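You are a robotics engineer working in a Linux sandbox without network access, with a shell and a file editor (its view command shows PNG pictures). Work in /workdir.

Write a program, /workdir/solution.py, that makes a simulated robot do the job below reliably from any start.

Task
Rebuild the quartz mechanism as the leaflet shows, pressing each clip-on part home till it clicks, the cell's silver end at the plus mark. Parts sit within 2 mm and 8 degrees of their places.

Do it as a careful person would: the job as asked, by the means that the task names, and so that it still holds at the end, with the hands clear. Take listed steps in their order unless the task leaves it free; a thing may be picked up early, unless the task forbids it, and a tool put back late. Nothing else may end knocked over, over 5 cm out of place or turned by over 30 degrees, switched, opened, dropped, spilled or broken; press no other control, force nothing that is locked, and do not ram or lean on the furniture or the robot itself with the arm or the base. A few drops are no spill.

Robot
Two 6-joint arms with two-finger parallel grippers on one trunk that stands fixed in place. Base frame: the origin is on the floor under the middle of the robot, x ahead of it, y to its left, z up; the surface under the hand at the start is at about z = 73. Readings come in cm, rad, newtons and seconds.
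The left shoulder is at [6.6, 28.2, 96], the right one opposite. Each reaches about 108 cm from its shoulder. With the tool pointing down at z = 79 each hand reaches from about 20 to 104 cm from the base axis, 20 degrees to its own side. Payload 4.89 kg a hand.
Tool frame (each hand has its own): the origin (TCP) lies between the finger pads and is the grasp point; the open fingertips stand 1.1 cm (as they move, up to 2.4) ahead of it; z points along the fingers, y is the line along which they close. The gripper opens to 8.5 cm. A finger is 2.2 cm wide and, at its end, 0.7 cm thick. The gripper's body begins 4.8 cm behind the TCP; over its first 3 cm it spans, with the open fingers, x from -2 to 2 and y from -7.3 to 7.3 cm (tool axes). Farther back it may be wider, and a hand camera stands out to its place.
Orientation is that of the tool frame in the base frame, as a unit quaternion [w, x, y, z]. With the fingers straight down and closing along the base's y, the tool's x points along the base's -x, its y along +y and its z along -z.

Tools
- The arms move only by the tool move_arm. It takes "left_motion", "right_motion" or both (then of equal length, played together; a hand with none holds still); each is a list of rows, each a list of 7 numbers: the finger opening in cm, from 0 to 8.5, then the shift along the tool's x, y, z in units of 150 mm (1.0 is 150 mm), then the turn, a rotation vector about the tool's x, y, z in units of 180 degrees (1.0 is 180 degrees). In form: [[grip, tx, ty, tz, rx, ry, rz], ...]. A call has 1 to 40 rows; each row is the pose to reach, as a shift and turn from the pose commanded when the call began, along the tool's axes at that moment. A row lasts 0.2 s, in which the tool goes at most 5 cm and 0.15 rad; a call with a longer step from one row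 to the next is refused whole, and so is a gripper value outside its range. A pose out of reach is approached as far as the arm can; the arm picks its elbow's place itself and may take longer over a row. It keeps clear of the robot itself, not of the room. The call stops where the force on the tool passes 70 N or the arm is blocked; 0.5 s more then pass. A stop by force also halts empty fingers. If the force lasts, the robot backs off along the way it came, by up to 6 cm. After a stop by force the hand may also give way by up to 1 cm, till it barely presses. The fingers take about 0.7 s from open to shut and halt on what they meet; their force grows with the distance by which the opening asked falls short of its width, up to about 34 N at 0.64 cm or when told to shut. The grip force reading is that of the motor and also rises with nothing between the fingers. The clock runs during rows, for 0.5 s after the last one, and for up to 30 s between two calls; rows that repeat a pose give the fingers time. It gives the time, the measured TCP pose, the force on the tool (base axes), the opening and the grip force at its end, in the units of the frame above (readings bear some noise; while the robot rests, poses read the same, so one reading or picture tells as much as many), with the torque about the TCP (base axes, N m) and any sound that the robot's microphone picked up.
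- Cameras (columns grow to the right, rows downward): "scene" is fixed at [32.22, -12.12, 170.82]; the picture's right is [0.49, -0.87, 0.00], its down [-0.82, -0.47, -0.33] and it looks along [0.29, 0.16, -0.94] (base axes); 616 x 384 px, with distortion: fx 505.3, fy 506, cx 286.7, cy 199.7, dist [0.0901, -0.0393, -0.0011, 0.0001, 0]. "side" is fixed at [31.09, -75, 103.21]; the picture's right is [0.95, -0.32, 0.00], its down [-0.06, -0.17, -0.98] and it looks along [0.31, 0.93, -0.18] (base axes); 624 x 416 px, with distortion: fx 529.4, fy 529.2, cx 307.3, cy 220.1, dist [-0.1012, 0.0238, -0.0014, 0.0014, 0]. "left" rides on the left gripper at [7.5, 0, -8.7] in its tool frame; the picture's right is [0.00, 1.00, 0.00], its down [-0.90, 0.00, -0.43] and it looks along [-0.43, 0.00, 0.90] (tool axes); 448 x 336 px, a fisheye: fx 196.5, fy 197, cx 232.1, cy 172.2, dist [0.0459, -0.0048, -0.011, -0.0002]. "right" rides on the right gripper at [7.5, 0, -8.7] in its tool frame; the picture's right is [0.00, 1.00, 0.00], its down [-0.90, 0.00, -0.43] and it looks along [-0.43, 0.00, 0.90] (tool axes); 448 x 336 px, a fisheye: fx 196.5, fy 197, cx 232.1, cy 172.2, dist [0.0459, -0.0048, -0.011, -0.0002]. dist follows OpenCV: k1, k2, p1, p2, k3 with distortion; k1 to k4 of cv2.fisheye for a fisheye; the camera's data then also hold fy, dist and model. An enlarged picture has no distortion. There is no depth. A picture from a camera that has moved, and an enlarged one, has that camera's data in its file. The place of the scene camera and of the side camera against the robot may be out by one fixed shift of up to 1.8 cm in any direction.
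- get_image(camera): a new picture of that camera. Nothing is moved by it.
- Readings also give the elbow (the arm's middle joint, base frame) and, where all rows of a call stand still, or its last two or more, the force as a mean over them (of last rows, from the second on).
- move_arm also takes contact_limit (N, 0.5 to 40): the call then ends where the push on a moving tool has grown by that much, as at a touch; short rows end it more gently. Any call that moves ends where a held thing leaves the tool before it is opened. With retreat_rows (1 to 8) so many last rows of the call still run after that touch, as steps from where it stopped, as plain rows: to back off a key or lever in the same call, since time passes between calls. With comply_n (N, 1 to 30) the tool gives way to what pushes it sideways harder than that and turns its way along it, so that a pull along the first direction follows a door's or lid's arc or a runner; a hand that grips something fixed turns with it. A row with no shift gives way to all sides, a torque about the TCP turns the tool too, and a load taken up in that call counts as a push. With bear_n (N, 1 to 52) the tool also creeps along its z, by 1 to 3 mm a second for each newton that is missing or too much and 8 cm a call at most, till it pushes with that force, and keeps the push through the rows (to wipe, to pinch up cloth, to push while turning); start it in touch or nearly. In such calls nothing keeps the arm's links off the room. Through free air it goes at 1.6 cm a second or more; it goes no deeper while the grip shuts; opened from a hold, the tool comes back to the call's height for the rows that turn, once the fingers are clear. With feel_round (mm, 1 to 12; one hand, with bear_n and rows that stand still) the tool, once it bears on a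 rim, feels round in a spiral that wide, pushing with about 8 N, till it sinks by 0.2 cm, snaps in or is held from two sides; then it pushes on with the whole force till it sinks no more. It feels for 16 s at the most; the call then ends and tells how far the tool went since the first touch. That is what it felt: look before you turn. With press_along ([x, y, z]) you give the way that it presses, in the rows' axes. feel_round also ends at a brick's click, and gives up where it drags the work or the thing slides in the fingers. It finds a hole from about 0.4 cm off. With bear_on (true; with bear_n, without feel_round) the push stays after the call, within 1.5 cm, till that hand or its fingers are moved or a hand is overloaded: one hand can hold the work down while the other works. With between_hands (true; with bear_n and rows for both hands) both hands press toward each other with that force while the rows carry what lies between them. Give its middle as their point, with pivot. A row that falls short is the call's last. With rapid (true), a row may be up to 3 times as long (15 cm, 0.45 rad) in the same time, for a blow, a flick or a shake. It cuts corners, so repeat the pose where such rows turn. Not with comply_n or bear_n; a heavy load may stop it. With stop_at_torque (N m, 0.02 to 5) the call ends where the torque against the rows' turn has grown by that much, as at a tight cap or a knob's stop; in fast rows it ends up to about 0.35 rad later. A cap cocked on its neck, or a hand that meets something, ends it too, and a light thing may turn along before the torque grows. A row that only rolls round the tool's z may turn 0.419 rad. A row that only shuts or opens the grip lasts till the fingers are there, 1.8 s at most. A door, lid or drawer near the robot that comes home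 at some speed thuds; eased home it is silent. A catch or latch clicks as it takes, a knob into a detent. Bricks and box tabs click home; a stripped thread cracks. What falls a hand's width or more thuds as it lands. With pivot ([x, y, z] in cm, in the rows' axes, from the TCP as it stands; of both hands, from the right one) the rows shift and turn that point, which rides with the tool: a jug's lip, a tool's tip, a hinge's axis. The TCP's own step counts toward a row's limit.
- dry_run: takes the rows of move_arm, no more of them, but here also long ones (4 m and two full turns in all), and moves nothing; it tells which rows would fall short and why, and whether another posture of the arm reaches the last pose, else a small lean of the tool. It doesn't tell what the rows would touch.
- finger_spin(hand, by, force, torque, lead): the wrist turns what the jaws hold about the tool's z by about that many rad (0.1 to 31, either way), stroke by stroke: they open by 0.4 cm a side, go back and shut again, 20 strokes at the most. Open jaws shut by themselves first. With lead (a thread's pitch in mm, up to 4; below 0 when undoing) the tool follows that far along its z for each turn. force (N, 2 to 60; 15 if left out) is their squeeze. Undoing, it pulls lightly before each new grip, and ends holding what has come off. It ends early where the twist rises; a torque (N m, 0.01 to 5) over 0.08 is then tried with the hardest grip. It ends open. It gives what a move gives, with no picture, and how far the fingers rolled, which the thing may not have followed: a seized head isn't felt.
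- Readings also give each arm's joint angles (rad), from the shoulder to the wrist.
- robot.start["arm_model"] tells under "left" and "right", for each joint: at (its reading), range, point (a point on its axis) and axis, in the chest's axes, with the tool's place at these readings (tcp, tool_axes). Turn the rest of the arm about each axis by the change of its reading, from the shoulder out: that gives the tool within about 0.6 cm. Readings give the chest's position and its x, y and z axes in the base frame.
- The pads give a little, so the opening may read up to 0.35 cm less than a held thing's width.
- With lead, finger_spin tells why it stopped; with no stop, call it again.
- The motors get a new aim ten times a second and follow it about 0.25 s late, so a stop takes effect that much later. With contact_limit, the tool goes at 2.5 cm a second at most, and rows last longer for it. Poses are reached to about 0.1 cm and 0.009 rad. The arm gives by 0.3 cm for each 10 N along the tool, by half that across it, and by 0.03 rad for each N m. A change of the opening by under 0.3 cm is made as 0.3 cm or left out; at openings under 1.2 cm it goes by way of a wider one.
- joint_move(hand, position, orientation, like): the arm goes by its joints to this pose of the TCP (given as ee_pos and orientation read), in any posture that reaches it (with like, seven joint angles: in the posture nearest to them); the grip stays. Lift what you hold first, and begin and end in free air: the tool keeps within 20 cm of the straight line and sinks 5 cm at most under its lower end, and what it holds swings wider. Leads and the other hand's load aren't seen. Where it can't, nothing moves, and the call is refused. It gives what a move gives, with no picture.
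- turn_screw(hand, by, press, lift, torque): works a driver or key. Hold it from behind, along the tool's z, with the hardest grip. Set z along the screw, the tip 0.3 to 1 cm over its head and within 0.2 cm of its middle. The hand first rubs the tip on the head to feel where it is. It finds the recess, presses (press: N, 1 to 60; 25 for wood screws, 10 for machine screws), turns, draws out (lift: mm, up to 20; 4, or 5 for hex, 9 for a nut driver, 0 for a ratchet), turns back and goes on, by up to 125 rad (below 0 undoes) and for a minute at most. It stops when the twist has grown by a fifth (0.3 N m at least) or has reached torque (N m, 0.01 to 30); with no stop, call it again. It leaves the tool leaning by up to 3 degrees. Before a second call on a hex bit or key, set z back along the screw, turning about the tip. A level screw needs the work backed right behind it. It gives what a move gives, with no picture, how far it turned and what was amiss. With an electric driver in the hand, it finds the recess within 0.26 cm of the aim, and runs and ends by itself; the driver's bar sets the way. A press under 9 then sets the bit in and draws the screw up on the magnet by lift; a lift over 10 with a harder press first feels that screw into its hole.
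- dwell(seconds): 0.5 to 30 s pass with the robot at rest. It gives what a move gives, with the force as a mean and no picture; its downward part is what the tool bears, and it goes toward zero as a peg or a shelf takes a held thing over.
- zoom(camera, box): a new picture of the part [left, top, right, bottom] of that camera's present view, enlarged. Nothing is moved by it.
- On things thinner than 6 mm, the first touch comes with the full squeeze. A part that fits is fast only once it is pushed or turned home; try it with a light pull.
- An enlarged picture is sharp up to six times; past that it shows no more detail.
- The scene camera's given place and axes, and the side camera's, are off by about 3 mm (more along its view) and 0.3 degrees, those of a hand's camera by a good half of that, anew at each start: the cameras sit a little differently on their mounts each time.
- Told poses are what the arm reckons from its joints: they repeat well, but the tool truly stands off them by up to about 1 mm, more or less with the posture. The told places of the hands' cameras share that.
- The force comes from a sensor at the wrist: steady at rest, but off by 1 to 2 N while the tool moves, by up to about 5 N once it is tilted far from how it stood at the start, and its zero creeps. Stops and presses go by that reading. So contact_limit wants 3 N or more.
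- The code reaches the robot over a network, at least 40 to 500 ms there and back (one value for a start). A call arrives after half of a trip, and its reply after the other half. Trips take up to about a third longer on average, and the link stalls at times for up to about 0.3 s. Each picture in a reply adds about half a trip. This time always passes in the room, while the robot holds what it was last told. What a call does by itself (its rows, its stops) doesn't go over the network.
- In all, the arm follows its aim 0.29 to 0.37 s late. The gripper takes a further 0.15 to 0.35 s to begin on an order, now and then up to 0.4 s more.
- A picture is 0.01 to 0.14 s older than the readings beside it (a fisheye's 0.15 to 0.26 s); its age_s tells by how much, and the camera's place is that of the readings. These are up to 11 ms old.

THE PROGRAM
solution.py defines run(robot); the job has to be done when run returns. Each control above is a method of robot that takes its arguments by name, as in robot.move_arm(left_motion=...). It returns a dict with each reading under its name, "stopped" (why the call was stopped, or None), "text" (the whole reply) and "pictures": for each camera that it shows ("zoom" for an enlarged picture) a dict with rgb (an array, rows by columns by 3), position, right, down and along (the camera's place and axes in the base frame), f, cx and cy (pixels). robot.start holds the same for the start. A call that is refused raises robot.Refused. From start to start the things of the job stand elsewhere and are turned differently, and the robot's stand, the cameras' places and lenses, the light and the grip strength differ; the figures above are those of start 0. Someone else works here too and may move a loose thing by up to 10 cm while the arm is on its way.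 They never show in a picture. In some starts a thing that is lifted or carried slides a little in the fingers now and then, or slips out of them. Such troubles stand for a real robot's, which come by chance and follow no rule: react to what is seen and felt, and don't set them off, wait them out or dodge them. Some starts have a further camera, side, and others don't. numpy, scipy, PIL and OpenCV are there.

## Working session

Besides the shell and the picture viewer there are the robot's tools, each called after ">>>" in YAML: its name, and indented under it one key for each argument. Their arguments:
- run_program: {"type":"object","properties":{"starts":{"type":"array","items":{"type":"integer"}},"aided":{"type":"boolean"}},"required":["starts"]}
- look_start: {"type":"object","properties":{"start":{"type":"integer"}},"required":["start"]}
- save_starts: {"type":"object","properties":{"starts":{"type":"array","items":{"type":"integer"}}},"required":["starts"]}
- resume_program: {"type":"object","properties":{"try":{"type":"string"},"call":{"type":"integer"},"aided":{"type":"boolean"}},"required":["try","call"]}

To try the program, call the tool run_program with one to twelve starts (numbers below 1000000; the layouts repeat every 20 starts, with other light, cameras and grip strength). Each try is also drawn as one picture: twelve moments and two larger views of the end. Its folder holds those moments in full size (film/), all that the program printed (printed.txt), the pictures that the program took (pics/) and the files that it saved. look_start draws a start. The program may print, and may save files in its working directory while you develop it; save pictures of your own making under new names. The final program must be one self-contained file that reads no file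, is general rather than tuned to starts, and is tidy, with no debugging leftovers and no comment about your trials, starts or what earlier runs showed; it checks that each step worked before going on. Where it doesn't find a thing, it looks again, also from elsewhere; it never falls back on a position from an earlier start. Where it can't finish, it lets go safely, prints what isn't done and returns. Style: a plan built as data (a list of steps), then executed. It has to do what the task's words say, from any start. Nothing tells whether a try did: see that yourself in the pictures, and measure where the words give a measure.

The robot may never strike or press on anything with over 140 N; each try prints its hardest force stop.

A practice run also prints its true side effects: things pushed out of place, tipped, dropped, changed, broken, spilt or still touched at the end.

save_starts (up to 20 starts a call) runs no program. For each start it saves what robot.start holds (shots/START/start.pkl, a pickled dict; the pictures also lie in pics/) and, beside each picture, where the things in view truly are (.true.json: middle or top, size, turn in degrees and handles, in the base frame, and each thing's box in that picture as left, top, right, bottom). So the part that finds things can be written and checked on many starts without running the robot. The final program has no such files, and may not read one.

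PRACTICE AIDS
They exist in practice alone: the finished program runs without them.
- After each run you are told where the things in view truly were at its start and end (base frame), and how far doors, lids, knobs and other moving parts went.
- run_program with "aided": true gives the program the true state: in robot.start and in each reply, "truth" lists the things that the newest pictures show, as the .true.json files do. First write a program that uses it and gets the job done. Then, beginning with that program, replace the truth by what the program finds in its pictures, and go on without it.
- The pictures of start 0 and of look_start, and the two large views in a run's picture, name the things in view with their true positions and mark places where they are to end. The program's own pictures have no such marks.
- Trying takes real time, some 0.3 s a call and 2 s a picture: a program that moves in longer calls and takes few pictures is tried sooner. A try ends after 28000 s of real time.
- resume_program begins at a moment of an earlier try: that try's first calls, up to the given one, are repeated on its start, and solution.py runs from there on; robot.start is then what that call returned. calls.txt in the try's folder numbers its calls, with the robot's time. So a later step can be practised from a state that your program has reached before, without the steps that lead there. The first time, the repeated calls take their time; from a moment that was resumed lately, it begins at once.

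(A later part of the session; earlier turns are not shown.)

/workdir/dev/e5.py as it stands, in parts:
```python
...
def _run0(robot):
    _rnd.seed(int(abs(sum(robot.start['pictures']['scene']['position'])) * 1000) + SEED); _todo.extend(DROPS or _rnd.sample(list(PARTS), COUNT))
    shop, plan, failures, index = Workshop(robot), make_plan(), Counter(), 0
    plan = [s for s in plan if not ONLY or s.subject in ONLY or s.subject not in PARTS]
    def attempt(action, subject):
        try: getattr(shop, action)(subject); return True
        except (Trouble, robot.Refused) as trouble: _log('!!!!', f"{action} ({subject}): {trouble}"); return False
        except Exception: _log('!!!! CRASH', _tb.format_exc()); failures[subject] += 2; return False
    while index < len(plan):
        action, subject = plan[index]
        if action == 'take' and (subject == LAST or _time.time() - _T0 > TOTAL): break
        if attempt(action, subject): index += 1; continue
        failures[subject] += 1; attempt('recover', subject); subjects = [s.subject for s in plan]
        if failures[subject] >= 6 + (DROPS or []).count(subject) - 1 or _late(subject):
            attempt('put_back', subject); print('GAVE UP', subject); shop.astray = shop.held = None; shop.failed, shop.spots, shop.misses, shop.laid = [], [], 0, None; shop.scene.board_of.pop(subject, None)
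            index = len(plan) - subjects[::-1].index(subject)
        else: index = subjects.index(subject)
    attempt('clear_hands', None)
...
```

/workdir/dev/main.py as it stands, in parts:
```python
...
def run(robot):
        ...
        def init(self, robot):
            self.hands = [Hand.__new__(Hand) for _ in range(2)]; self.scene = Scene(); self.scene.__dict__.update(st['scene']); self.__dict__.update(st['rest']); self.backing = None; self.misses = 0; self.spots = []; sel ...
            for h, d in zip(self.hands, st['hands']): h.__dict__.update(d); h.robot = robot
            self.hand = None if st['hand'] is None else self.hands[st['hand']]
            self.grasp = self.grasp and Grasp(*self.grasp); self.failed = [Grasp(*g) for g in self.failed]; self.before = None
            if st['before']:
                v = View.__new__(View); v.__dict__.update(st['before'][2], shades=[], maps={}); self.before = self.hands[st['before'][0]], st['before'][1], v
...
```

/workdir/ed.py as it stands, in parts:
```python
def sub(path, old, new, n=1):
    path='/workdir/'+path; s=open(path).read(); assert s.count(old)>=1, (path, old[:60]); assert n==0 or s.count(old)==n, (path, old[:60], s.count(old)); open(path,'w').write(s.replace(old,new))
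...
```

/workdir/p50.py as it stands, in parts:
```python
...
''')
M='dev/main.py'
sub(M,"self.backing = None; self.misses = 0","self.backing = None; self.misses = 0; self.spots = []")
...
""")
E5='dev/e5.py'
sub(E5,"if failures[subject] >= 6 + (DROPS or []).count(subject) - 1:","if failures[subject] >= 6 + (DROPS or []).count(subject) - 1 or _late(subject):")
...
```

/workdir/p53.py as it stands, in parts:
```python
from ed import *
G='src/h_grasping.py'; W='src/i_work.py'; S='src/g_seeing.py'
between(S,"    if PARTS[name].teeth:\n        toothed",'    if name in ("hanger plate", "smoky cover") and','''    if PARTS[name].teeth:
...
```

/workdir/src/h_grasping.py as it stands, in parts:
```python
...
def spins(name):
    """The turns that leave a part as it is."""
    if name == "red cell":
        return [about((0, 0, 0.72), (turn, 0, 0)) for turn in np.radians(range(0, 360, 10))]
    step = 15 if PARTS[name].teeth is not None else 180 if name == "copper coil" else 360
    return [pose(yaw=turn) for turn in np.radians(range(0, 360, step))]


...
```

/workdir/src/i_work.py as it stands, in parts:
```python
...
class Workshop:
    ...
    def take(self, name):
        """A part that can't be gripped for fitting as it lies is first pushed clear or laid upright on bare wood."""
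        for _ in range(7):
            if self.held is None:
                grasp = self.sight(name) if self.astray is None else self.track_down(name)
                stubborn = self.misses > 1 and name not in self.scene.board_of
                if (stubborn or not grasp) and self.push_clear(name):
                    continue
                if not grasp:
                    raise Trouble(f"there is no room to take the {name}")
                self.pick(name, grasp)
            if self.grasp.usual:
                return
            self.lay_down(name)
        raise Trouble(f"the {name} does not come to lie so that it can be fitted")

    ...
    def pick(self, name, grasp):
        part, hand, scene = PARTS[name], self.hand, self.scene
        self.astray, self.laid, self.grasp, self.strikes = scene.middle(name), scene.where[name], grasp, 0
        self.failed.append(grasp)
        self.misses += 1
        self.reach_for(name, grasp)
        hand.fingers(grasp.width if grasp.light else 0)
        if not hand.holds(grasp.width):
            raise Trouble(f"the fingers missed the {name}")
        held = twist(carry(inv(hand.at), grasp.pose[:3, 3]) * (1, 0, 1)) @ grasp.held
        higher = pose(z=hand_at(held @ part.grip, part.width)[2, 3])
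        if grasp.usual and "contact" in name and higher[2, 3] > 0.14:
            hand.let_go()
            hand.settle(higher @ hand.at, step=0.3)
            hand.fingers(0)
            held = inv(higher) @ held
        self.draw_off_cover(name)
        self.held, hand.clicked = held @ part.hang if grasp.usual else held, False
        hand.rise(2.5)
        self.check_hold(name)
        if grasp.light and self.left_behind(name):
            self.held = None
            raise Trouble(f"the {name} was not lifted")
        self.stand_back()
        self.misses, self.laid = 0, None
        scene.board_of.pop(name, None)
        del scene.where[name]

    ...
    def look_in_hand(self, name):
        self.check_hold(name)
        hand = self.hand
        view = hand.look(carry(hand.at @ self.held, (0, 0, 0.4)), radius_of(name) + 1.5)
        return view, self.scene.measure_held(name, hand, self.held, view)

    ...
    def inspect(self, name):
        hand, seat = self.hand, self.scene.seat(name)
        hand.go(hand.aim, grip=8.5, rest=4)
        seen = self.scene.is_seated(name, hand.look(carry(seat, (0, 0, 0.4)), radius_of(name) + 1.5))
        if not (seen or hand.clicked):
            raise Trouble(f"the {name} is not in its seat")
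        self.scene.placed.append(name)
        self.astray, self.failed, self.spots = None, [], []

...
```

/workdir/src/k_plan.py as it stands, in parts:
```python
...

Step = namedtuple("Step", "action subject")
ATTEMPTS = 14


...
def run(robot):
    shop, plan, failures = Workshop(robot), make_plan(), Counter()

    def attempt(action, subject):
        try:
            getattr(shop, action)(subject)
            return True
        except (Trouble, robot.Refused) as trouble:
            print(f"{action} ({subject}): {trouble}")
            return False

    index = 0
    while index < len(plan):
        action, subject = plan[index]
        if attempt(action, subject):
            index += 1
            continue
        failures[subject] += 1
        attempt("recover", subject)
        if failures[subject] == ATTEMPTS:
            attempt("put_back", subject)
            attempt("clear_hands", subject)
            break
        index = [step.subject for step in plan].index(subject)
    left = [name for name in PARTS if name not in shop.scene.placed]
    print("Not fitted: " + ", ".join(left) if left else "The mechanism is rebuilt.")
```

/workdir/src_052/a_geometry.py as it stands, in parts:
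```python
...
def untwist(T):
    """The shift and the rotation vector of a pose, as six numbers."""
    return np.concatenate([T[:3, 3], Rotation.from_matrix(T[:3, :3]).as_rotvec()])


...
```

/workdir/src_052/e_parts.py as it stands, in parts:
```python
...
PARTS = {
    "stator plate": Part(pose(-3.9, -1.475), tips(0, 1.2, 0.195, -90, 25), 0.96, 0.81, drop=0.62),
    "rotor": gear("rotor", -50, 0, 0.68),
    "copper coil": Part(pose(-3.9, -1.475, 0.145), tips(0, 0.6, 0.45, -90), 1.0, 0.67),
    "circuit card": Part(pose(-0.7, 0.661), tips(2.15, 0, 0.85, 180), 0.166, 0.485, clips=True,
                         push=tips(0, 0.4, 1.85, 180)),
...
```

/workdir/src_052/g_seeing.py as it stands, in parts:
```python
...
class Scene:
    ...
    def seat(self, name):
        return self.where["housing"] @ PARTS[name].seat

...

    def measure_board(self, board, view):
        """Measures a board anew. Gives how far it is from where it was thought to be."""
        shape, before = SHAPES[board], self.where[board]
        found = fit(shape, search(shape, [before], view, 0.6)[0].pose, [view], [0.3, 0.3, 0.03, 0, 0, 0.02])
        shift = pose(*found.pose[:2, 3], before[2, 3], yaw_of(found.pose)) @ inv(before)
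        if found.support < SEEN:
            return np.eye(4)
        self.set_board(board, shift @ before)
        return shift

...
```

View /workdir/v/a.png

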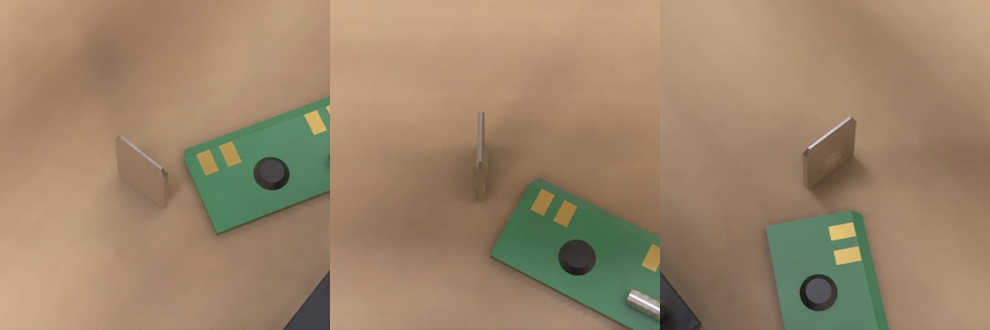

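>>> run_program:
  starts: [11,12,15,17,23,28,35,43,60,61,63,68]

```text
start 11: the program ran to its end; ended at 879 s after 492 calls; force stops 0; side effects: none; picture: runs/055_start11/film.png
truly, at the start (base frame, cm): stator plate middle [58.4, -20.4, 75.0], turned -84.0 degrees; copper coil middle [50.8, -11.0, 75.5], turned -84.0 degrees; rotor middle [51.1, 37.9, 73.9], turned 31.0 degrees; white gear middle [62.4, 7.4, 73.8], turned 96.0 degrees; yellow gear middle [38.1, 11.7, 73.7], turned 144.0 degrees; blue gear middle [44.1, 32.0, 75.5], turned -65.0 degrees; red gear middle [48.7, 22.0, 75.4], turned -65.0 degrees; green gear middle [41.3, 24.7, 75.4], turned -65.0 degrees; circuit card middle [51.2, -16.2, 74.9], turned -84.0 degrees; bridge plate middle [57.0, -12.8, 75.0], turned -84.0 degrees; gold contact middle [52.1, -21.8, 74.9], turned -84.0 degrees; silver contact middle [52.5, -26.1, 74.9], turned -84.0 degrees; smoky cover middle [64.2, 29.8, 74.1], turned -106.0 degrees; setting wheel middle [42.9, -0.9, 73.6], turned 70.0 degrees; hanger plate middle [58.6, -25.5, 75.0], turned -84.0 degrees; red cell middle [34.8, -19.0, 73.7], turned -19.0 degrees
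truly, at the end (base frame, cm): stator plate middle [52.5, 5.9, 74.6], turned -89.0 degrees; copper coil middle [52.5, 6.6, 75.2], turned -89.0 degrees; rotor middle [51.5, 5.4, 75.4], turned 62.0 degrees; white gear middle [52.7, 4.4, 75.6], turned 160.0 degrees; yellow gear middle [51.7, 3.0, 75.7], turned -156.0 degrees; blue gear middle [52.8, 1.8, 75.8], turned -36.0 degrees; red gear middle [51.5, 0.4, 75.9], turned -29.0 degrees; green gear middle [53.7, -0.2, 75.9], turned -132.0 degrees; circuit card middle [54.5, 3.4, 75.5], turned -90.0 degrees; bridge plate middle [52.0, 2.1, 76.6], turned -90.0 degrees; gold contact middle [57.4, 0.1, 75.4], turned -90.0 degrees; silver contact middle [57.4, 5.4, 75.4], turned -90.0 degrees; smoky cover middle [52.2, 2.7, 76.0], turned -90.0 degrees; setting wheel middle [53.7, -0.2, 77.7], turned 40.0 degrees; hanger plate middle [60.4, 2.7, 74.6], turned -90.0 degrees; red cell middle [57.4, 2.7, 75.8], turned -90.0 degrees
examine (white gear): stopped in row 6 (left hand): the held thing left the tool; the commanded pose is now the measured one
take (white gear): the fingers missed the white gear
take (blue gear): stopped in row 3 (left hand): the held thing left the tool; the commanded pose is now the measured one
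The mechanism is rebuilt.
sim time 878.8 cpu 100

start 12: the program ran to its end; ended at 936 s after 475 calls; force stops 0; side effects: none; picture: runs/055_start12/film.png
truly, at the start (base frame, cm): stator plate middle [68.0, -21.5, 75.0], turned -83.0 degrees; copper coil middle [60.4, -12.2, 75.5], turned -83.0 degrees; rotor middle [59.9, 38.3, 73.9], turned 68.0 degrees; white gear middle [46.0, 13.7, 73.8], turned 24.0 degrees; yellow gear middle [55.3, 35.5, 73.7], turned -117.0 degrees; blue gear middle [62.0, 24.9, 75.5], turned -97.0 degrees; red gear middle [60.8, 13.9, 75.4], turned -97.0 degrees; green gear middle [55.8, 20.1, 75.4], turned -97.0 degrees; circuit card middle [60.8, -17.4, 74.9], turned -83.0 degrees; bridge plate middle [66.6, -13.9, 75.0], turned -83.0 degrees; gold contact middle [61.7, -23.0, 74.9], turned -83.0 degrees; silver contact middle [62.2, -27.2, 74.9], turned -83.0 degrees; smoky cover middle [45.1, -14.2, 74.1], turned 64.0 degrees; setting wheel middle [79.8, -21.3, 73.6], turned 111.0 degrees; hanger plate middle [68.2, -26.6, 75.0], turned -83.0 degrees; red cell middle [53.8, -11.2, 74.7], turned -119.0 degrees
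truly, at the end (base frame, cm): stator plate middle [62.5, 5.9, 74.6], turned -90.0 degrees; copper coil middle [62.5, 6.6, 75.2], turned -90.0 degrees; rotor middle [61.6, 5.4, 75.4], turned 112.0 degrees; white gear middle [62.7, 4.5, 75.6], turned -60.0 degrees; yellow gear middle [61.7, 3.1, 75.7], turned -83.0 degrees; blue gear middle [62.8, 1.8, 75.8], turned -57.0 degrees; red gear middle [61.5, 0.5, 75.9], turned -56.0 degrees; green gear middle [63.7, -0.1, 75.9], turned -155.0 degrees; circuit card middle [64.5, 3.5, 75.5], turned -90.0 degrees; bridge plate middle [62.0, 2.2, 76.6], turned -90.0 degrees; gold contact middle [67.4, 0.1, 75.4], turned -90.0 degrees; silver contact middle [67.4, 5.4, 75.4], turned -90.0 degrees; smoky cover middle [62.2, 2.8, 76.0], turned -90.0 degrees; setting wheel middle [63.7, -0.1, 77.7], turned 102.0 degrees; hanger plate middle [70.4, 2.8, 74.6], turned -90.0 degrees; red cell middle [67.4, 2.8, 75.8], turned -90.0 degrees
take (gold contact): stopped in row 3 (right hand): the held thing left the tool; the commanded pose is now the measured one
The mechanism is rebuilt.
sim time 935.4 cpu 97

start 15: the program ran to its end; ended at 905 s after 464 calls; force stops 0; side effects: none; picture: runs/055_start15/film.png
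truly, at the start (base frame, cm): stator plate middle [60.1, -20.8, 75.0], turned -88.0 degrees; copper coil middle [53.3, -10.9, 75.5], turned -88.0 degrees; rotor middle [41.8, -1.7, 73.9], turned 161.0 degrees; white gear middle [36.3, 4.7, 75.7], turned -86.0 degrees; yellow gear middle [37.2, 28.8, 73.7], turned 81.0 degrees; blue gear middle [58.5, 28.0, 75.5], turned -116.0 degrees; red gear middle [53.7, 18.1, 75.4], turned -116.0 degrees; green gear middle [51.1, 25.5, 75.4], turned -116.0 degrees; circuit card middle [53.3, -16.1, 74.9], turned -88.0 degrees; bridge plate middle [59.4, -13.1, 75.0], turned -88.0 degrees; gold contact middle [53.7, -21.7, 74.9], turned -88.0 degrees; silver contact middle [53.8, -26.0, 74.9], turned -88.0 degrees; smoky cover middle [39.6, 9.1, 74.1], turned 97.0 degrees; setting wheel middle [51.3, -31.9, 73.6], turned 78.0 degrees; hanger plate middle [59.9, -25.9, 75.0], turned -88.0 degrees; red cell middle [49.0, -23.8, 74.7], turned 59.0 degrees
truly, at the end (base frame, cm): stator plate middle [52.5, 5.9, 74.6], turned -89.0 degrees; copper coil middle [52.5, 6.6, 75.2], turned -89.0 degrees; rotor middle [51.5, 5.5, 75.4], turned 163.0 degrees; white gear middle [52.7, 4.5, 75.6], turned 30.0 degrees; yellow gear middle [51.7, 3.0, 75.7], turned 120.0 degrees; blue gear middle [52.8, 1.8, 75.8], turned -84.0 degrees; red gear middle [51.5, 0.5, 75.9], turned -79.0 degrees; green gear middle [53.7, -0.1, 75.9], turned 178.0 degrees; circuit card middle [54.5, 3.5, 75.5], turned -90.0 degrees; bridge plate middle [52.0, 2.2, 76.6], turned -90.0 degrees; gold contact middle [57.4, 0.1, 75.4], turned -90.0 degrees; silver contact middle [57.4, 5.4, 75.4], turned -90.0 degrees; smoky cover middle [52.2, 2.8, 76.0],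 turned -90.0 degrees; setting wheel middle [53.7, -0.1, 77.7], turned 115.0 degrees; hanger plate middle [60.4, 2.8, 74.6], turned -90.0 degrees; red cell middle [57.4, 2.8, 75.8], turned -90.0 degrees
take (white gear): the white gear is caught on the cover
The mechanism is rebuilt.
sim time 905.1 cpu 80

start 17: the program ran to its end; ended at 716 s after 451 calls; force stops 0; side effects: none; picture: runs/055_start17/film.png
truly, at the start (base frame, cm): stator plate middle [56.0, -30.6, 75.0], turned -90.0 degrees; copper coil middle [49.6, -20.4, 75.5], turned -90.0 degrees; rotor middle [32.8, -3.9, 73.9], turned -74.0 degrees; white gear middle [61.3, 14.0, 73.8], turned 153.0 degrees; yellow gear middle [38.9, 21.5, 73.7], turned 131.0 degrees; blue gear middle [46.6, 14.6, 75.5], turned -90.0 degrees; red gear middle [46.6, 3.6, 75.4], turned -90.0 degrees; green gear middle [41.0, 9.1, 75.4], turned -90.0 degrees; circuit card middle [49.4, -25.6, 74.9], turned -90.0 degrees; bridge plate middle [55.6, -22.8, 75.0], turned -90.0 degrees; gold contact middle [49.6, -31.3, 74.9], turned -90.0 degrees; silver contact middle [49.6, -35.5, 74.9], turned -90.0 degrees; smoky cover middle [38.2, -8.7, 74.1], turned -120.0 degrees; setting wheel middle [61.2, -20.2, 73.6], turned -121.0 degrees; hanger plate middle [55.7, -35.6, 75.0], turned -90.0 degrees; red cell middle [36.0, -26.9, 73.7], turned 28.0 degrees
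truly, at the end (base frame, cm): stator plate middle [52.6, -4.1, 74.6], turned -90.0 degrees; copper coil middle [52.5, -3.3, 75.2], turned -90.0 degrees; rotor middle [51.5, -4.6, 75.4], turned -73.0 degrees; white gear middle [52.7, -5.6, 75.6], turned 120.0 degrees; yellow gear middle [51.7, -7.0, 75.7], turned 180.0 degrees; blue gear middle [52.8, -8.3, 75.8], turned -39.0 degrees; red gear middle [51.5, -9.6, 75.9], turned -98.0 degrees; green gear middle [53.7, -10.2, 75.9], turned -180.0 degrees; circuit card middle [54.5, -6.6, 75.5], turned -90.0 degrees; bridge plate middle [52.0, -7.9, 76.6], turned -90.0 degrees; gold contact middle [57.4, -9.9, 75.4], turned -90.0 degrees; silver contact middle [57.4, -4.6, 75.4], turned -90.0 degrees; smoky cover middle [52.2, -7.3, 76.0], turned -90.0 degrees; setting wheel middle [53.7, -10.2, 77.7], turned -131.0 degrees; hanger plate middle [60.4, -7.3, 74.6], turned -90.0 degrees; red cell middle [57.4, -7.3, 75.8], turned -90.0 degrees
The mechanism is rebuilt.
sim time 716.1 cpu 67

start 23: the program ran to its end; ended at 809 s after 437 calls; force stops 0; side effects: none; picture: runs/055_start23/film.png
truly, at the start (base frame, cm): stator plate middle [71.8, -19.5, 75.0], turned -101.0 degrees; copper coil middle [67.4, -8.3, 75.5], turned -101.0 degrees; rotor middle [53.1, 20.8, 73.9], turned 33.0 degrees; white gear middle [74.7, 2.7, 73.8], turned -53.0 degrees; yellow gear middle [68.2, 26.7, 73.7], turned 118.0 degrees; blue gear middle [62.4, 28.8, 75.5], turned -90.0 degrees; red gear middle [62.4, 17.8, 75.4], turned -90.0 degrees; green gear middle [56.8, 23.3, 75.4], turned -90.0 degrees; circuit card middle [66.2, -13.4, 74.9], turned -101.0 degrees; bridge plate middle [72.8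, -11.8, 75.0], turned -101.0 degrees; gold contact middle [65.4, -19.0, 74.9], turned -101.0 degrees; silver contact middle [64.6, -23.2, 74.9], turned -101.0 degrees; smoky cover middle [47.7, -10.4, 74.1], turned 177.0 degrees; setting wheel middle [44.5, 9.7, 73.6], turned -17.0 degrees; hanger plate middle [70.6, -24.4, 75.0], turned -101.0 degrees; red cell middle [61.9, -27.5, 74.3], turned 91.0 degrees
truly, at the end (base frame, cm): stator plate middle [62.6, 5.9, 74.6], turned -89.0 degrees; copper coil middle [62.7, 6.7, 75.2], turned -89.0 degrees; rotor middle [61.6, 5.5, 75.4], turned 69.0 degrees; white gear middle [62.8, 4.5, 75.6], turned -108.0 degrees; yellow gear middle [61.8, 3.1, 75.7], turned 145.0 degrees; blue gear middle [62.9, 1.8, 75.8], turned -87.0 degrees; red gear middle [61.6, 0.5, 75.9], turned -49.0 degrees; green gear middle [63.7, -0.1, 75.9], turned -150.0 degrees; circuit card middle [64.6, 3.5, 75.5], turned -90.0 degrees; bridge plate middle [62.0, 2.2, 76.6], turned -90.0 degrees; gold contact middle [67.4, 0.1, 75.4], turned -90.0 degrees; silver contact middle [67.4, 5.5, 75.4], turned -90.0 degrees; smoky cover middle [62.3, 2.8, 76.0], turned -90.0 degrees; setting wheel middle [63.7, -0.1, 77.7], turned -57.0 degrees; hanger plate middle [70.5, 2.8, 74.6], turned -90.0 degrees; red cell middle [67.4, 2.8, 75.8], turned -90.0 degrees
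The mechanism is rebuilt.
sim time 809.1 cpu 55

start 28: the program ran to its end; ended at 734 s after 438 calls; force stops 0; side effects: none; picture: runs/055_start28/film.png
truly, at the start (base frame, cm): stator plate middle [67.3, -17.0, 75.0], turned -85.0 degrees; copper coil middle [59.9, -7.5, 75.5], turned -85.0 degrees; rotor middle [54.4, 1.4, 73.9], turned 51.0 degrees; white gear middle [50.9, 33.9, 73.8], turned 176.0 degrees; yellow gear middle [43.5, 4.3, 73.7], turned -105.0 degrees; blue gear middle [68.3, 30.9, 75.5], turned -102.0 degrees; red gear middle [66.0, 20.1, 75.4], turned -102.0 degrees; green gear middle [61.7, 26.7, 75.4], turned -102.0 degrees; circuit card middle [60.2, -12.7, 74.9], turned -85.0 degrees; bridge plate middle [66.1, -9.4, 75.0], turned -85.0 degrees; gold contact middle [61.0, -18.3, 74.9], turned -85.0 degrees; silver contact middle [61.4, -22.6, 74.9], turned -85.0 degrees; smoky cover middle [45.3, -21.5, 74.1], turned 66.0 degrees; setting wheel middle [74.7, -3.9, 73.6], turned 23.0 degrees; hanger plate middle [67.4, -22.1, 75.0], turned -85.0 degrees; red cell middle [55.0, -16.9, 74.7], turned 76.0 degrees
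truly, at the end (base frame, cm): stator plate middle [62.5, 10.9, 74.6], turned -90.0 degrees; copper coil middle [62.5, 11.6, 75.2], turned -90.0 degrees; rotor middle [61.5, 10.4, 75.4], turned 105.0 degrees; white gear middle [62.8, 9.4, 75.6], turned 133.0 degrees; yellow gear middle [61.7, 8.0, 75.7], turned -30.0 degrees; blue gear middle [62.8, 6.7, 75.8], turned -77.0 degrees; red gear middle [61.5, 5.5, 75.9], turned -63.0 degrees; green gear middle [63.7, 4.9, 75.9], turned -178.0 degrees; circuit card middle [64.5, 8.5, 75.5], turned -90.0 degrees; bridge plate middle [62.0, 7.2, 76.6], turned -90.0 degrees; gold contact middle [67.4, 5.1, 75.4], turned -91.0 degrees; silver contact middle [67.4, 10.4, 75.4], turned -90.0 degrees; smoky cover middle [62.2, 7.8, 76.0], turned -90.0 degrees; setting wheel middle [63.7, 4.9, 77.7], turned -26.0 degrees; hanger plate middle [70.4, 7.7, 74.6], turned -90.0 degrees; red cell middle [67.4, 7.7, 75.8], turned -90.0 degrees
The mechanism is rebuilt.
sim time 734.3 cpu 56

start 35: the program ran to its end; ended at 1355 s after 585 calls; force stops 0; side effects: none; picture: runs/055_start35/film.png
truly, at the start (base frame, cm): stator plate middle [60.1, -20.8, 75.0], turned -88.0 degrees; copper coil middle [53.3, -10.9, 75.5], turned -88.0 degrees; rotor middle [41.8, -1.7, 73.9], turned 161.0 degrees; white gear middle [36.3, 4.7, 75.7], turned -86.0 degrees; yellow gear middle [37.2, 28.8, 73.7], turned 81.0 degrees; blue gear middle [58.5, 28.0, 75.5], turned -116.0 degrees; red gear middle [53.7, 18.1, 75.4], turned -116.0 degrees; green gear middle [51.1, 25.5, 75.4], turned -116.0 degrees; circuit card middle [53.3, -16.1, 74.9], turned -88.0 degrees; bridge plate middle [59.4, -13.1, 75.0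], turned -88.0 degrees; gold contact middle [53.7, -21.7, 74.9], turned -88.0 degrees; silver contact middle [53.8, -26.0, 74.9], turned -88.0 degrees; smoky cover middle [39.6, 9.1, 74.1], turned 97.0 degrees; setting wheel middle [51.3, -31.9, 73.6], turned 78.0 degrees; hanger plate middle [59.9, -25.9, 75.0], turned -88.0 degrees; red cell middle [49.0, -23.8, 74.7], turned 59.0 degrees
truly, at the end (base frame, cm): stator plate middle [52.6, 5.9, 74.6], turned -90.0 degrees; copper coil middle [52.6, 6.6, 75.2], turned -90.0 degrees; rotor middle [51.6, 5.5, 75.4], turned 163.0 degrees; white gear middle [52.8, 4.4, 75.6], turned -133.0 degrees; yellow gear middle [51.7, 3.0, 75.7], turned 120.0 degrees; blue gear middle [52.8, 1.7, 75.8], turned -83.0 degrees; red gear middle [51.5, 0.4, 75.9], turned -78.0 degrees; green gear middle [53.7, -0.2, 75.9], turned 0.0 degrees; circuit card middle [54.5, 3.4, 75.5], turned -90.0 degrees; bridge plate middle [52.0, 2.1, 76.6], turned -91.0 degrees; gold contact middle [57.4, 0.1, 75.4], turned -89.0 degrees; silver contact middle [57.4, 5.4, 75.4], turned -90.0 degrees; smoky cover middle [52.2, 2.7, 76.0], turned -90.0 degrees; setting wheel middle [53.7, -0.2, 77.7], turned 128.0 degrees; hanger plate middle [60.4, 2.7, 74.6], turned -90.0 degrees; red cell middle [57.4, 2.7, 75.8], turned -90.0 degrees
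take (white gear): the white gear is caught on the cover
take (white gear): the way down to the white gear is blocked
take (white gear): the right arm fell short
take (white gear): the way down to the white gear is blocked
examine (green gear): stopped in row 4 (left hand): the held thing left the tool; the commanded pose is now the measured one
take (gold contact): the gold contact is not in the fingers
The mechanism is rebuilt.
sim time 1355.2 cpu 364

start 43: the program ran to its end; ended at 827 s after 480 calls; force stops 0; side effects: none; picture: runs/055_start43/film.png
truly, at the start (base frame, cm): stator plate middle [71.8, -19.5, 75.0], turned -101.0 degrees; copper coil middle [67.4, -8.4, 75.5], turned -101.0 degrees; rotor middle [53.1, 20.8, 73.9], turned 33.0 degrees; white gear middle [74.7, 2.7, 73.8], turned -53.0 degrees; yellow gear middle [68.2, 26.7, 73.7], turned 118.0 degrees; blue gear middle [62.4, 28.8, 75.5], turned -90.0 degrees; red gear middle [62.4, 17.8, 75.4], turned -90.0 degrees; green gear middle [56.8, 23.3, 75.4], turned -90.0 degrees; circuit card middle [66.2, -13.4, 74.9], turned -101.0 degrees; bridge plate middle [72.8, -11.8, 75.0], turned -101.0 degrees; gold contact middle [65.4, -19.0, 74.9], turned -101.0 degrees; silver contact middle [64.6, -23.2, 74.9], turned -101.0 degrees; smoky cover middle [47.7, -10.4, 74.1], turned 177.0 degrees; setting wheel middle [44.5, 9.7, 73.6], turned -17.0 degrees; hanger plate middle [70.6, -24.4, 75.0], turned -101.0 degrees; red cell middle [61.9, -27.5, 74.3], turned 91.0 degrees
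truly, at the end (base frame, cm): stator plate middle [62.6, 5.9, 74.6], turned -91.0 degrees; copper coil middle [62.6, 6.6, 75.2], turned -90.0 degrees; rotor middle [61.6, 5.4, 75.4], turned 84.0 degrees; white gear middle [62.8, 4.4, 75.6], turned -60.0 degrees; yellow gear middle [61.8, 3.0, 75.7], turned 148.0 degrees; blue gear middle [62.9, 1.7, 75.8], turned -84.0 degrees; red gear middle [61.6, 0.5, 75.9], turned -49.0 degrees; green gear middle [63.8, -0.2, 75.9], turned -150.0 degrees; circuit card middle [64.6, 3.4, 75.5], turned -90.0 degrees; bridge plate middle [62.0, 2.1, 76.6], turned -91.0 degrees; gold contact middle [67.4, 0.1, 75.4], turned -90.0 degrees; silver contact middle [67.4, 5.4, 75.4], turned -90.0 degrees; smoky cover middle [62.3, 2.7, 76.0], turned -90.0 degrees; setting wheel middle [63.7, -0.2, 77.7], turned -57.0 degrees; hanger plate middle [70.5, 2.7, 74.6], turned -90.0 degrees; red cell middle [67.4, 2.7, 75.8], turned -90.0 degrees
take (circuit card): stopped in row 3 (right hand): the held thing left the tool; the commanded pose is now the measured one
The mechanism is rebuilt.
sim time 826.7 cpu 92

start 60: the program ran to its end; ended at 854 s after 479 calls; force stops 0; side effects: none; picture: runs/055_start60/film.png
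truly, at the start (base frame, cm): stator plate middle [68.3, -16.7, 75.0], turned -89.0 degrees; copper coil middle [61.8, -6.7, 75.5], turned -89.0 degrees; rotor middle [56.8, 2.9, 73.9], turned -164.0 degrees; white gear middle [57.9, -0.3, 73.8], turned 29.0 degrees; yellow gear middle [67.0, 23.9, 73.7], turned 88.0 degrees; blue gear middle [55.5, 31.6, 75.5], turned -72.0 degrees; red gear middle [58.9, 21.1, 75.4], turned -72.0 degrees; green gear middle [51.9, 24.6, 75.4], turned -72.0 degrees; circuit card middle [61.6, -11.9, 74.9], turned -89.0 degrees; bridge plate middle [67.7, -9.0, 75.0], turned -89.0 degrees; gold contact middle [61.9, -17.5, 74.9], turned -89.0 degrees; silver contact middle [62.0, -21.8, 74.9], turned -89.0 degrees; smoky cover middle [50.6, 6.2, 74.1], turned -99.0 degrees; setting wheel middle [81.7, -17.5, 73.6], turned 29.0 degrees; hanger plate middle [68.1, -21.8, 75.0], turned -89.0 degrees; red cell middle [42.0, 6.0, 73.7], turned -36.0 degrees
truly, at the end (base frame, cm): stator plate middle [62.6, 10.9, 74.6], turned -91.0 degrees; copper coil middle [62.6, 11.6, 75.2], turned -91.0 degrees; rotor middle [61.5, 10.4, 75.4], turned -120.0 degrees; white gear middle [62.7, 9.4, 75.6], turned -60.0 degrees; yellow gear middle [61.7, 8.0, 75.7], turned 127.0 degrees; blue gear middle [62.8, 6.8, 75.8], turned -40.0 degrees; red gear middle [61.5, 5.4, 75.9], turned -30.0 degrees; green gear middle [63.7, 4.8, 75.9], turned -141.0 degrees; circuit card middle [64.5, 8.4, 75.5], turned -90.0 degrees; bridge plate middle [62.0, 7.1, 76.6], turned -91.0 degrees; gold contact middle [67.4, 5.1, 75.4], turned -90.0 degrees; silver contact middle [67.4, 10.4, 75.4], turned -90.0 degrees; smoky cover middle [62.2, 7.7, 76.0],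 turned -90.0 degrees; setting wheel middle [63.7, 4.8, 77.7], turned 100.0 degrees; hanger plate middle [70.4, 7.7, 74.6], turned -90.0 degrees; red cell middle [67.4, 7.7, 75.8], turned -90.0 degrees
examine (gold contact): stopped in row 12 (right hand): the held thing left the tool; the commanded pose is now the measured one
The mechanism is rebuilt.
sim time 854.5 cpu 121

start 61: the program ran to its end; ended at 921 s after 460 calls; force stops 0; side effects: none; picture: runs/055_start61/film.png
truly, at the start (base frame, cm): stator plate middle [59.0, -20.4, 75.0], turned -83.0 degrees; copper coil middle [51.4, -11.0, 75.5], turned -83.0 degrees; rotor middle [34.6, -2.2, 73.9], turned 129.0 degrees; white gear middle [38.4, 17.0, 73.8], turned 54.0 degrees; yellow gear middle [58.3, 18.9, 73.7], turned 177.0 degrees; blue gear middle [52.4, 28.8, 75.5], turned -90.0 degrees; red gear middle [52.4, 17.8, 75.4], turned -90.0 degrees; green gear middle [46.8, 23.3, 75.4], turned -90.0 degrees; circuit card middle [51.8, -16.2, 74.9], turned -83.0 degrees; bridge plate middle [57.6, -12.7, 75.0], turned -83.0 degrees; gold contact middle [52.7, -21.8, 74.9], turned -83.0 degrees; silver contact middle [53.2, -26.1, 74.9], turned -83.0 degrees; smoky cover middle [42.3, 37.5, 74.1], turned 173.0 degrees; setting wheel middle [36.7, -26.9, 73.6], turned -72.0 degrees; hanger plate middle [59.2, -25.4, 75.0], turned -83.0 degrees; red cell middle [35.7, -10.0, 73.7], turned -31.0 degrees
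truly, at the end (base frame, cm): stator plate middle [52.5, 5.9, 74.6], turned -90.0 degrees; copper coil middle [52.5, 6.6, 75.2], turned -90.0 degrees; rotor middle [51.5, 5.4, 75.4], turned 127.0 degrees; white gear middle [52.7, 4.4, 75.6], turned 30.0 degrees; yellow gear middle [51.7, 3.0, 75.7], turned -126.0 degrees; blue gear middle [52.7, 1.7, 75.8], turned -60.0 degrees; red gear middle [51.5, 0.4, 75.9], turned -48.0 degrees; green gear middle [53.7, -0.2, 75.9], turned -145.0 degrees; circuit card middle [54.5, 3.4, 75.5], turned -90.0 degrees; bridge plate middle [52.0, 2.1, 76.6], turned -90.0 degrees; gold contact middle [57.4, 0.1, 75.4], turned -90.0 degrees; silver contact middle [57.4, 5.4, 75.4], turned -90.0 degrees; smoky cover middle [52.2, 2.7, 76.0], turned -90.0 degrees; setting wheel middle [53.7, -0.2, 77.7], turned -73.0 degrees; hanger plate middle [60.4, 2.7, 74.6], turned -90.0 degrees; red cell middle [57.4, 2.7, 75.8], turned -90.0 degrees
examine (smoky cover): stopped in row 19 (left hand): the held thing left the tool; the commanded pose is now the measured one
The mechanism is rebuilt.
sim time 920.7 cpu 74

start 63: the program ran to its end; ended at 944 s after 453 calls; force stops 0; side effects: none; picture: runs/055_start63/film.png
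truly, at the start (base frame, cm): stator plate middle [71.8, -19.5, 75.0], turned -101.0 degrees; copper coil middle [67.4, -8.4, 75.5], turned -101.0 degrees; rotor middle [53.1, 20.8, 73.9], turned 33.0 degrees; white gear middle [74.7, 2.7, 73.8], turned -53.0 degrees; yellow gear middle [68.2, 26.7, 73.7], turned 118.0 degrees; blue gear middle [62.4, 28.8, 75.5], turned -90.0 degrees; red gear middle [62.4, 17.8, 75.4], turned -90.0 degrees; green gear middle [56.8, 23.3, 75.4], turned -90.0 degrees; circuit card middle [66.2, -13.4, 74.9], turned -101.0 degrees; bridge plate middle [72.8, -11.8, 75.0], turned -101.0 degrees; gold contact middle [65.4, -19.0, 74.9], turned -101.0 degrees; silver contact middle [64.6, -23.2, 74.9], turned -101.0 degrees; smoky cover middle [47.7, -10.4, 74.1], turned 177.0 degrees; setting wheel middle [44.5, 9.7, 73.6], turned -17.0 degrees; hanger plate middle [70.6, -24.4, 75.0], turned -101.0 degrees; red cell middle [61.9, -27.5, 74.3], turned 91.0 degrees
truly, at the end (base frame, cm): stator plate middle [62.6, 6.0, 74.6], turned -90.0 degrees; copper coil middle [62.6, 6.7, 75.2], turned -90.0 degrees; rotor middle [61.6, 5.5, 75.4], turned 80.0 degrees; white gear middle [62.8, 4.4, 75.6], turned -109.0 degrees; yellow gear middle [61.8, 3.0, 75.7], turned 150.0 degrees; blue gear middle [62.8, 1.8, 75.8], turned 99.0 degrees; red gear middle [61.5, 0.5, 75.9], turned -51.0 degrees; green gear middle [63.7, -0.1, 75.9], turned -148.0 degrees; circuit card middle [64.6, 3.5, 75.5], turned -90.0 degrees; bridge plate middle [62.0, 2.2, 76.6], turned -90.0 degrees; gold contact middle [67.4, 0.1, 75.4], turned -90.0 degrees; silver contact middle [67.4, 5.4, 75.4], turned -90.0 degrees; smoky cover middle [62.3, 2.8, 76.0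], turned -90.0 degrees; setting wheel middle [63.7, -0.1, 77.7], turned -57.0 degrees; hanger plate middle [70.5, 2.8, 74.6], turned -90.0 degrees; red cell middle [67.4, 2.8, 75.8], turned -90.0 degrees
examine (blue gear): stopped in row 1 (left hand): the held thing left the tool; the commanded pose is now the measured one
The mechanism is rebuilt.
sim time 943.5 cpu 65

start 68: the program ran to its end; ended at 692 s after 192 calls; force stops 0; side effects: none; picture: runs/055_start68/film.png
truly, at the start (base frame, cm): stator plate middle [67.3, -17.0, 75.0], turned -85.0 degrees; copper coil middle [59.9, -7.5, 75.5], turned -85.0 degrees; rotor middle [54.4, 1.4, 73.9], turned 51.0 degrees; white gear middle [50.9, 33.9, 73.8], turned 176.0 degrees; yellow gear middle [43.5, 4.3, 73.7], turned -105.0 degrees; blue gear middle [68.3, 30.9, 75.5], turned -102.0 degrees; red gear middle [66.0, 20.1, 75.4], turned -102.0 degrees; green gear middle [61.7, 26.7, 75.4], turned -102.0 degrees; circuit card middle [60.2, -12.7, 74.9], turned -85.0 degrees; bridge plate middle [66.1, -9.4, 75.0], turned -85.0 degrees; gold contact middle [61.0, -18.3, 74.9], turned -85.0 degrees; silver contact middle [61.4, -22.6, 74.9], turned -85.0 degrees; smoky cover middle [45.3, -21.5, 74.1], turned 66.0 degrees; setting wheel middle [74.7, -3.9, 73.6], turned 23.0 degrees; hanger plate middle [67.4, -22.1, 75.0], turned -85.0 degrees; red cell middle [55.0, -16.9, 74.7], turned 76.0 degrees
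truly, at the end (base frame, cm): stator plate middle [62.5, 10.9, 74.6], turned -91.0 degrees; copper coil middle [59.9, -7.5, 75.5], turned -85.0 degrees; rotor middle [54.4, 1.4, 73.9], turned 51.0 degrees; white gear middle [50.9, 33.9, 73.8], turned 176.0 degrees; yellow gear middle [43.5, 4.3, 73.7], turned -105.0 degrees; blue gear middle [68.3, 30.9, 75.5], turned -102.0 degrees; red gear middle [66.0, 20.1, 75.4], turned -102.0 degrees; green gear middle [61.7, 26.7, 75.4], turned -102.0 degrees; circuit card middle [60.2, -12.7, 74.9], turned -85.0 degrees; bridge plate middle [66.1, -9.4, 75.0], turned -85.0 degrees; gold contact middle [61.0, -18.3, 74.9], turned -85.0 degrees; silver contact middle [61.4, -22.6, 74.9], turned -85.0 degrees; smoky cover middle [45.3, -21.5, 74.1], turned 66.0 degrees; setting wheel middle [74.7, -3.9, 73.6], turned 23.0 degrees; hanger plate middle [67.4, -22.1, 75.0], turned -85.0 degrees; red cell middle [54.8, -16.8, 74.7], turned 76.0 degrees
line_up (stator plate): stopped in row 1 (right hand): the held thing left the tool; the commanded pose is now the measured one
take (stator plate): there is no room to take the stator plate
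take (stator plate): there is no room to take the stator plate
take (stator plate): there is no room to take the stator plate
take (stator plate): there is no room to take the stator plate
take (stator plate): there is no room to take the stator plate
take (stator plate): there is no room to take the stator plate
take (stator plate): there is no room to take the stator plate
take (stator plate): there is no room to take the stator plate
take (stator plate): there is no room to take the stator plate
take (stator plate): there is no room to take the stator plate
take (stator plate): there is no room to take the stator plate
take (stator plate): there is no room to take the stator plate
take (stator plate): there is no room to take the stator plate
Not fitted: stator plate, rotor, copper coil, circuit card, white gear, yellow gear, blue gear, green gear, red gear, bridge plate, silver contact, gold contact, smoky cover, hanger plate, setting wheel, red cell
sim time 692.4 cpu 367
```

```bash
cd /workdir; cp -r src src_055; python3 - <<'E'
from ed import *
sub('src/k_plan.py','''Step = namedtuple("Step", "action subject")
''','''Step = namedtuple("Step", "action subject")
WHILE_HELD = ("examine", "line_up", "insert", "press_held", "release")  # not needed for a part that fell into its seat
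''')
sub('src/k_plan.py','''        if attempt(action, subject):
            index += 1''','''        if action in WHILE_HELD and shop.held is None or attempt(action, subject):
            index += 1''')
sub('dev/e5.py','if attempt(action, subject): index += 1','if action in WHILE_HELD and shop.held is None or attempt(action, subject): index += 1')
sub('src/i_work.py','''                stubborn = self.misses''','''                if self.scene.lies_in_seat(name) and not self.pressed:
                    self.scene.where[name], self.hand.clicked = self.scene.seat(name), False
                    return
                stubborn = self.misses''')
sub('src/i_work.py','''        self.lot = np.random.default_rng(0)
''','''        self.pressed, self.lot = False, np.random.default_rng(0)
''')
sub('src/i_work.py','''        hand = self.hand
        if not hand.clicked:
            touch =''','''        hand, self.pressed = self.hand, True
        if not hand.clicked:
            touch =''')
sub('src/i_work.py','''        self.misses, self.laid = 0, None
''','''        self.misses, self.laid, self.pressed = 0, None, False
''')
sub('src/i_work.py','self.astray, self.failed, self.spots = None, [], []','self.astray, self.failed, self.spots, self.pressed = None, [], [], False')
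sub('src/g_seeing.py','''    def measure_board(self''','''    def lies_in_seat(self, name):
        """Whether a part lies in its seat, or so over it that it only has to be pressed."""
        part = PARTS[name]
        offsets = np.array([untwist(inv(self.seat(name)) @ self.where[name] @ spin) for spin in spins(name)])
        return (np.abs(offsets) < (0.2, 0.2, 0.2 + part.clips * part.entry, 0.2, 0.2, 0.2)).all(axis=1).any()

    def measure_board(self''')
sub('dev/main.py','self.lot = np.random.default_rng(0)','self.lot = np.random.default_rng(0); self.pressed = False')
E
python3 rl.py 055_start68 0 60 | cut -c1-120;  python3 rl.py 055_start35 100 260 | cut -c1-120; grep -n "fell short\|is blocked\|caught" -B3 runs/055_start35/log.txt | grep " c[0-9]" | cut -c1-170
```

```text
055_start68
 47 !stopped in row 1 (right hand): the held thing left the tool
 57 LOC sup 0.92 at [62.5 10.8 74.5] tilt 0 TRUE None
 57 GR None
 57 GR push 0 []
 57 GR nudge 0 []
 57 !there is no room to take the 
055_start35
 122 == inspect c122 t226
 137 !the white gear is caught on the cover
 148 LOC white gear sup 0.18 at [34.1 4.4 75.6] tilt 0 TRUE None
 154 LOC white gear sup 0.45 at [34.6 6.1 75.5] tilt 75 TRUE None
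 160 LOC white gear sup 0.42 at [39.4 7.6 73.6] tilt 101 TRUE None
 166 LOC white gear sup 0.94 at [32.5 4.2 73.7] tilt 0 TRUE None
 166 GR white gear m3.31 w 0.56 op 1.46 U h 27 p0 r0 lay 0.50
 170 !the way down to the white gear is blocked
 179 LOC white gear sup 0.87 at [32.6 4.3 73.7] tilt 0 TRUE None
 179 GR white gear m3.31 w 0.56 op 1.46 U h -146 p0 r-0 lay 0.50
 179 GR push white gear 25 (0 array([-2.8 1.6 0.]))
 183 !the right arm fell short
 193 LOC white gear sup 0.95 at [32.6 4.2 73.7] tilt 0 TRUE None
 193 GR white gear m3.31 w 0.56 op 1.46 U h -149 p-0 r-0 lay 0.50
 197 !the way down to the white gear is blocked
 205 LOC white gear sup 0.91 at [32.6 4.2 73.7] tilt 0 TRUE None
 205 GR white gear m3.28 w 0.56 op 1.46 U h 174 p10 r-0 lay 0.54
 227 == inspect white gear c227 t517
 250 == inspect yellow gear c250 t560
272- c135 t250 l n4 g0.00 con4.0 -> [40.67, 14.75, 77.34] gap 0.0 F [-0.9, -0.6, 0.9] stopped in row 4 (left hand): the force on the tool changed by as much as was asked
273- c136 t253 l n7 g0.00  -> [40.7, 14.79, 77.18] gap 0.0 F [-6.23, -0.86, 31.0] 
274- c137 t260 r n32 g0.00  -> [33.2, 4.9, 78.09] gap 0.55 F [19.2, 22.5, 0.1] 
301- c168 t372 r n21 g1.46  -> [32.59, 4.25, 80.6] gap 1.45 F [-0.2, 0.2, 0.5] 
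302- c169 t373 r n1 g1.46  -> [32.6, 4.25, 80.63] gap 1.45 F [-0.34, 0.24, 0.56] 
303- c170 t376 r n8 g1.46 con4.0 -> [32.6, 4.26, 77.59] gap 1.45 F [-0.1, 0.6, 1.5] stopped in row 8 (right hand): the force on the tool changed by as much as was asked
317- c181 t410 r n4 g0.00  -> [34.2, 2.77, 80.96] gap 0.0 F [-0.6, 0.1, 0.7] 
318- c182 t412 r n11 g0.00 con4.0 -> [34.23, 2.8, 77.58] gap 0.0 F [-0.3, 0.8, 1.0] stopped in row 10 (right hand): the force on the tool changed by as much as was asked
319- c183 t414 r n3 g0.00  -> [34.2, 2.82, 77.48] gap 0.0 F [-3.91, -6.21, 27.19] 
333- c195 t448 r n5 g1.46  -> [32.63, 4.31, 80.57] gap 1.48 F [-0.6, 0.4, 0.2] 
334- c196 t449 r n1 g1.46  -> [32.64, 4.32, 80.6] gap 1.48 F [-0.7, 0.4, 0.43] 
335- c197 t451 r n8 g1.46 con4.0 -> [32.62, 4.27, 77.57] gap 1.48 F [-0.5, 0.2, 1.8] stopped in row 8 (right hand): the force on the tool changed by as much as was asked
```

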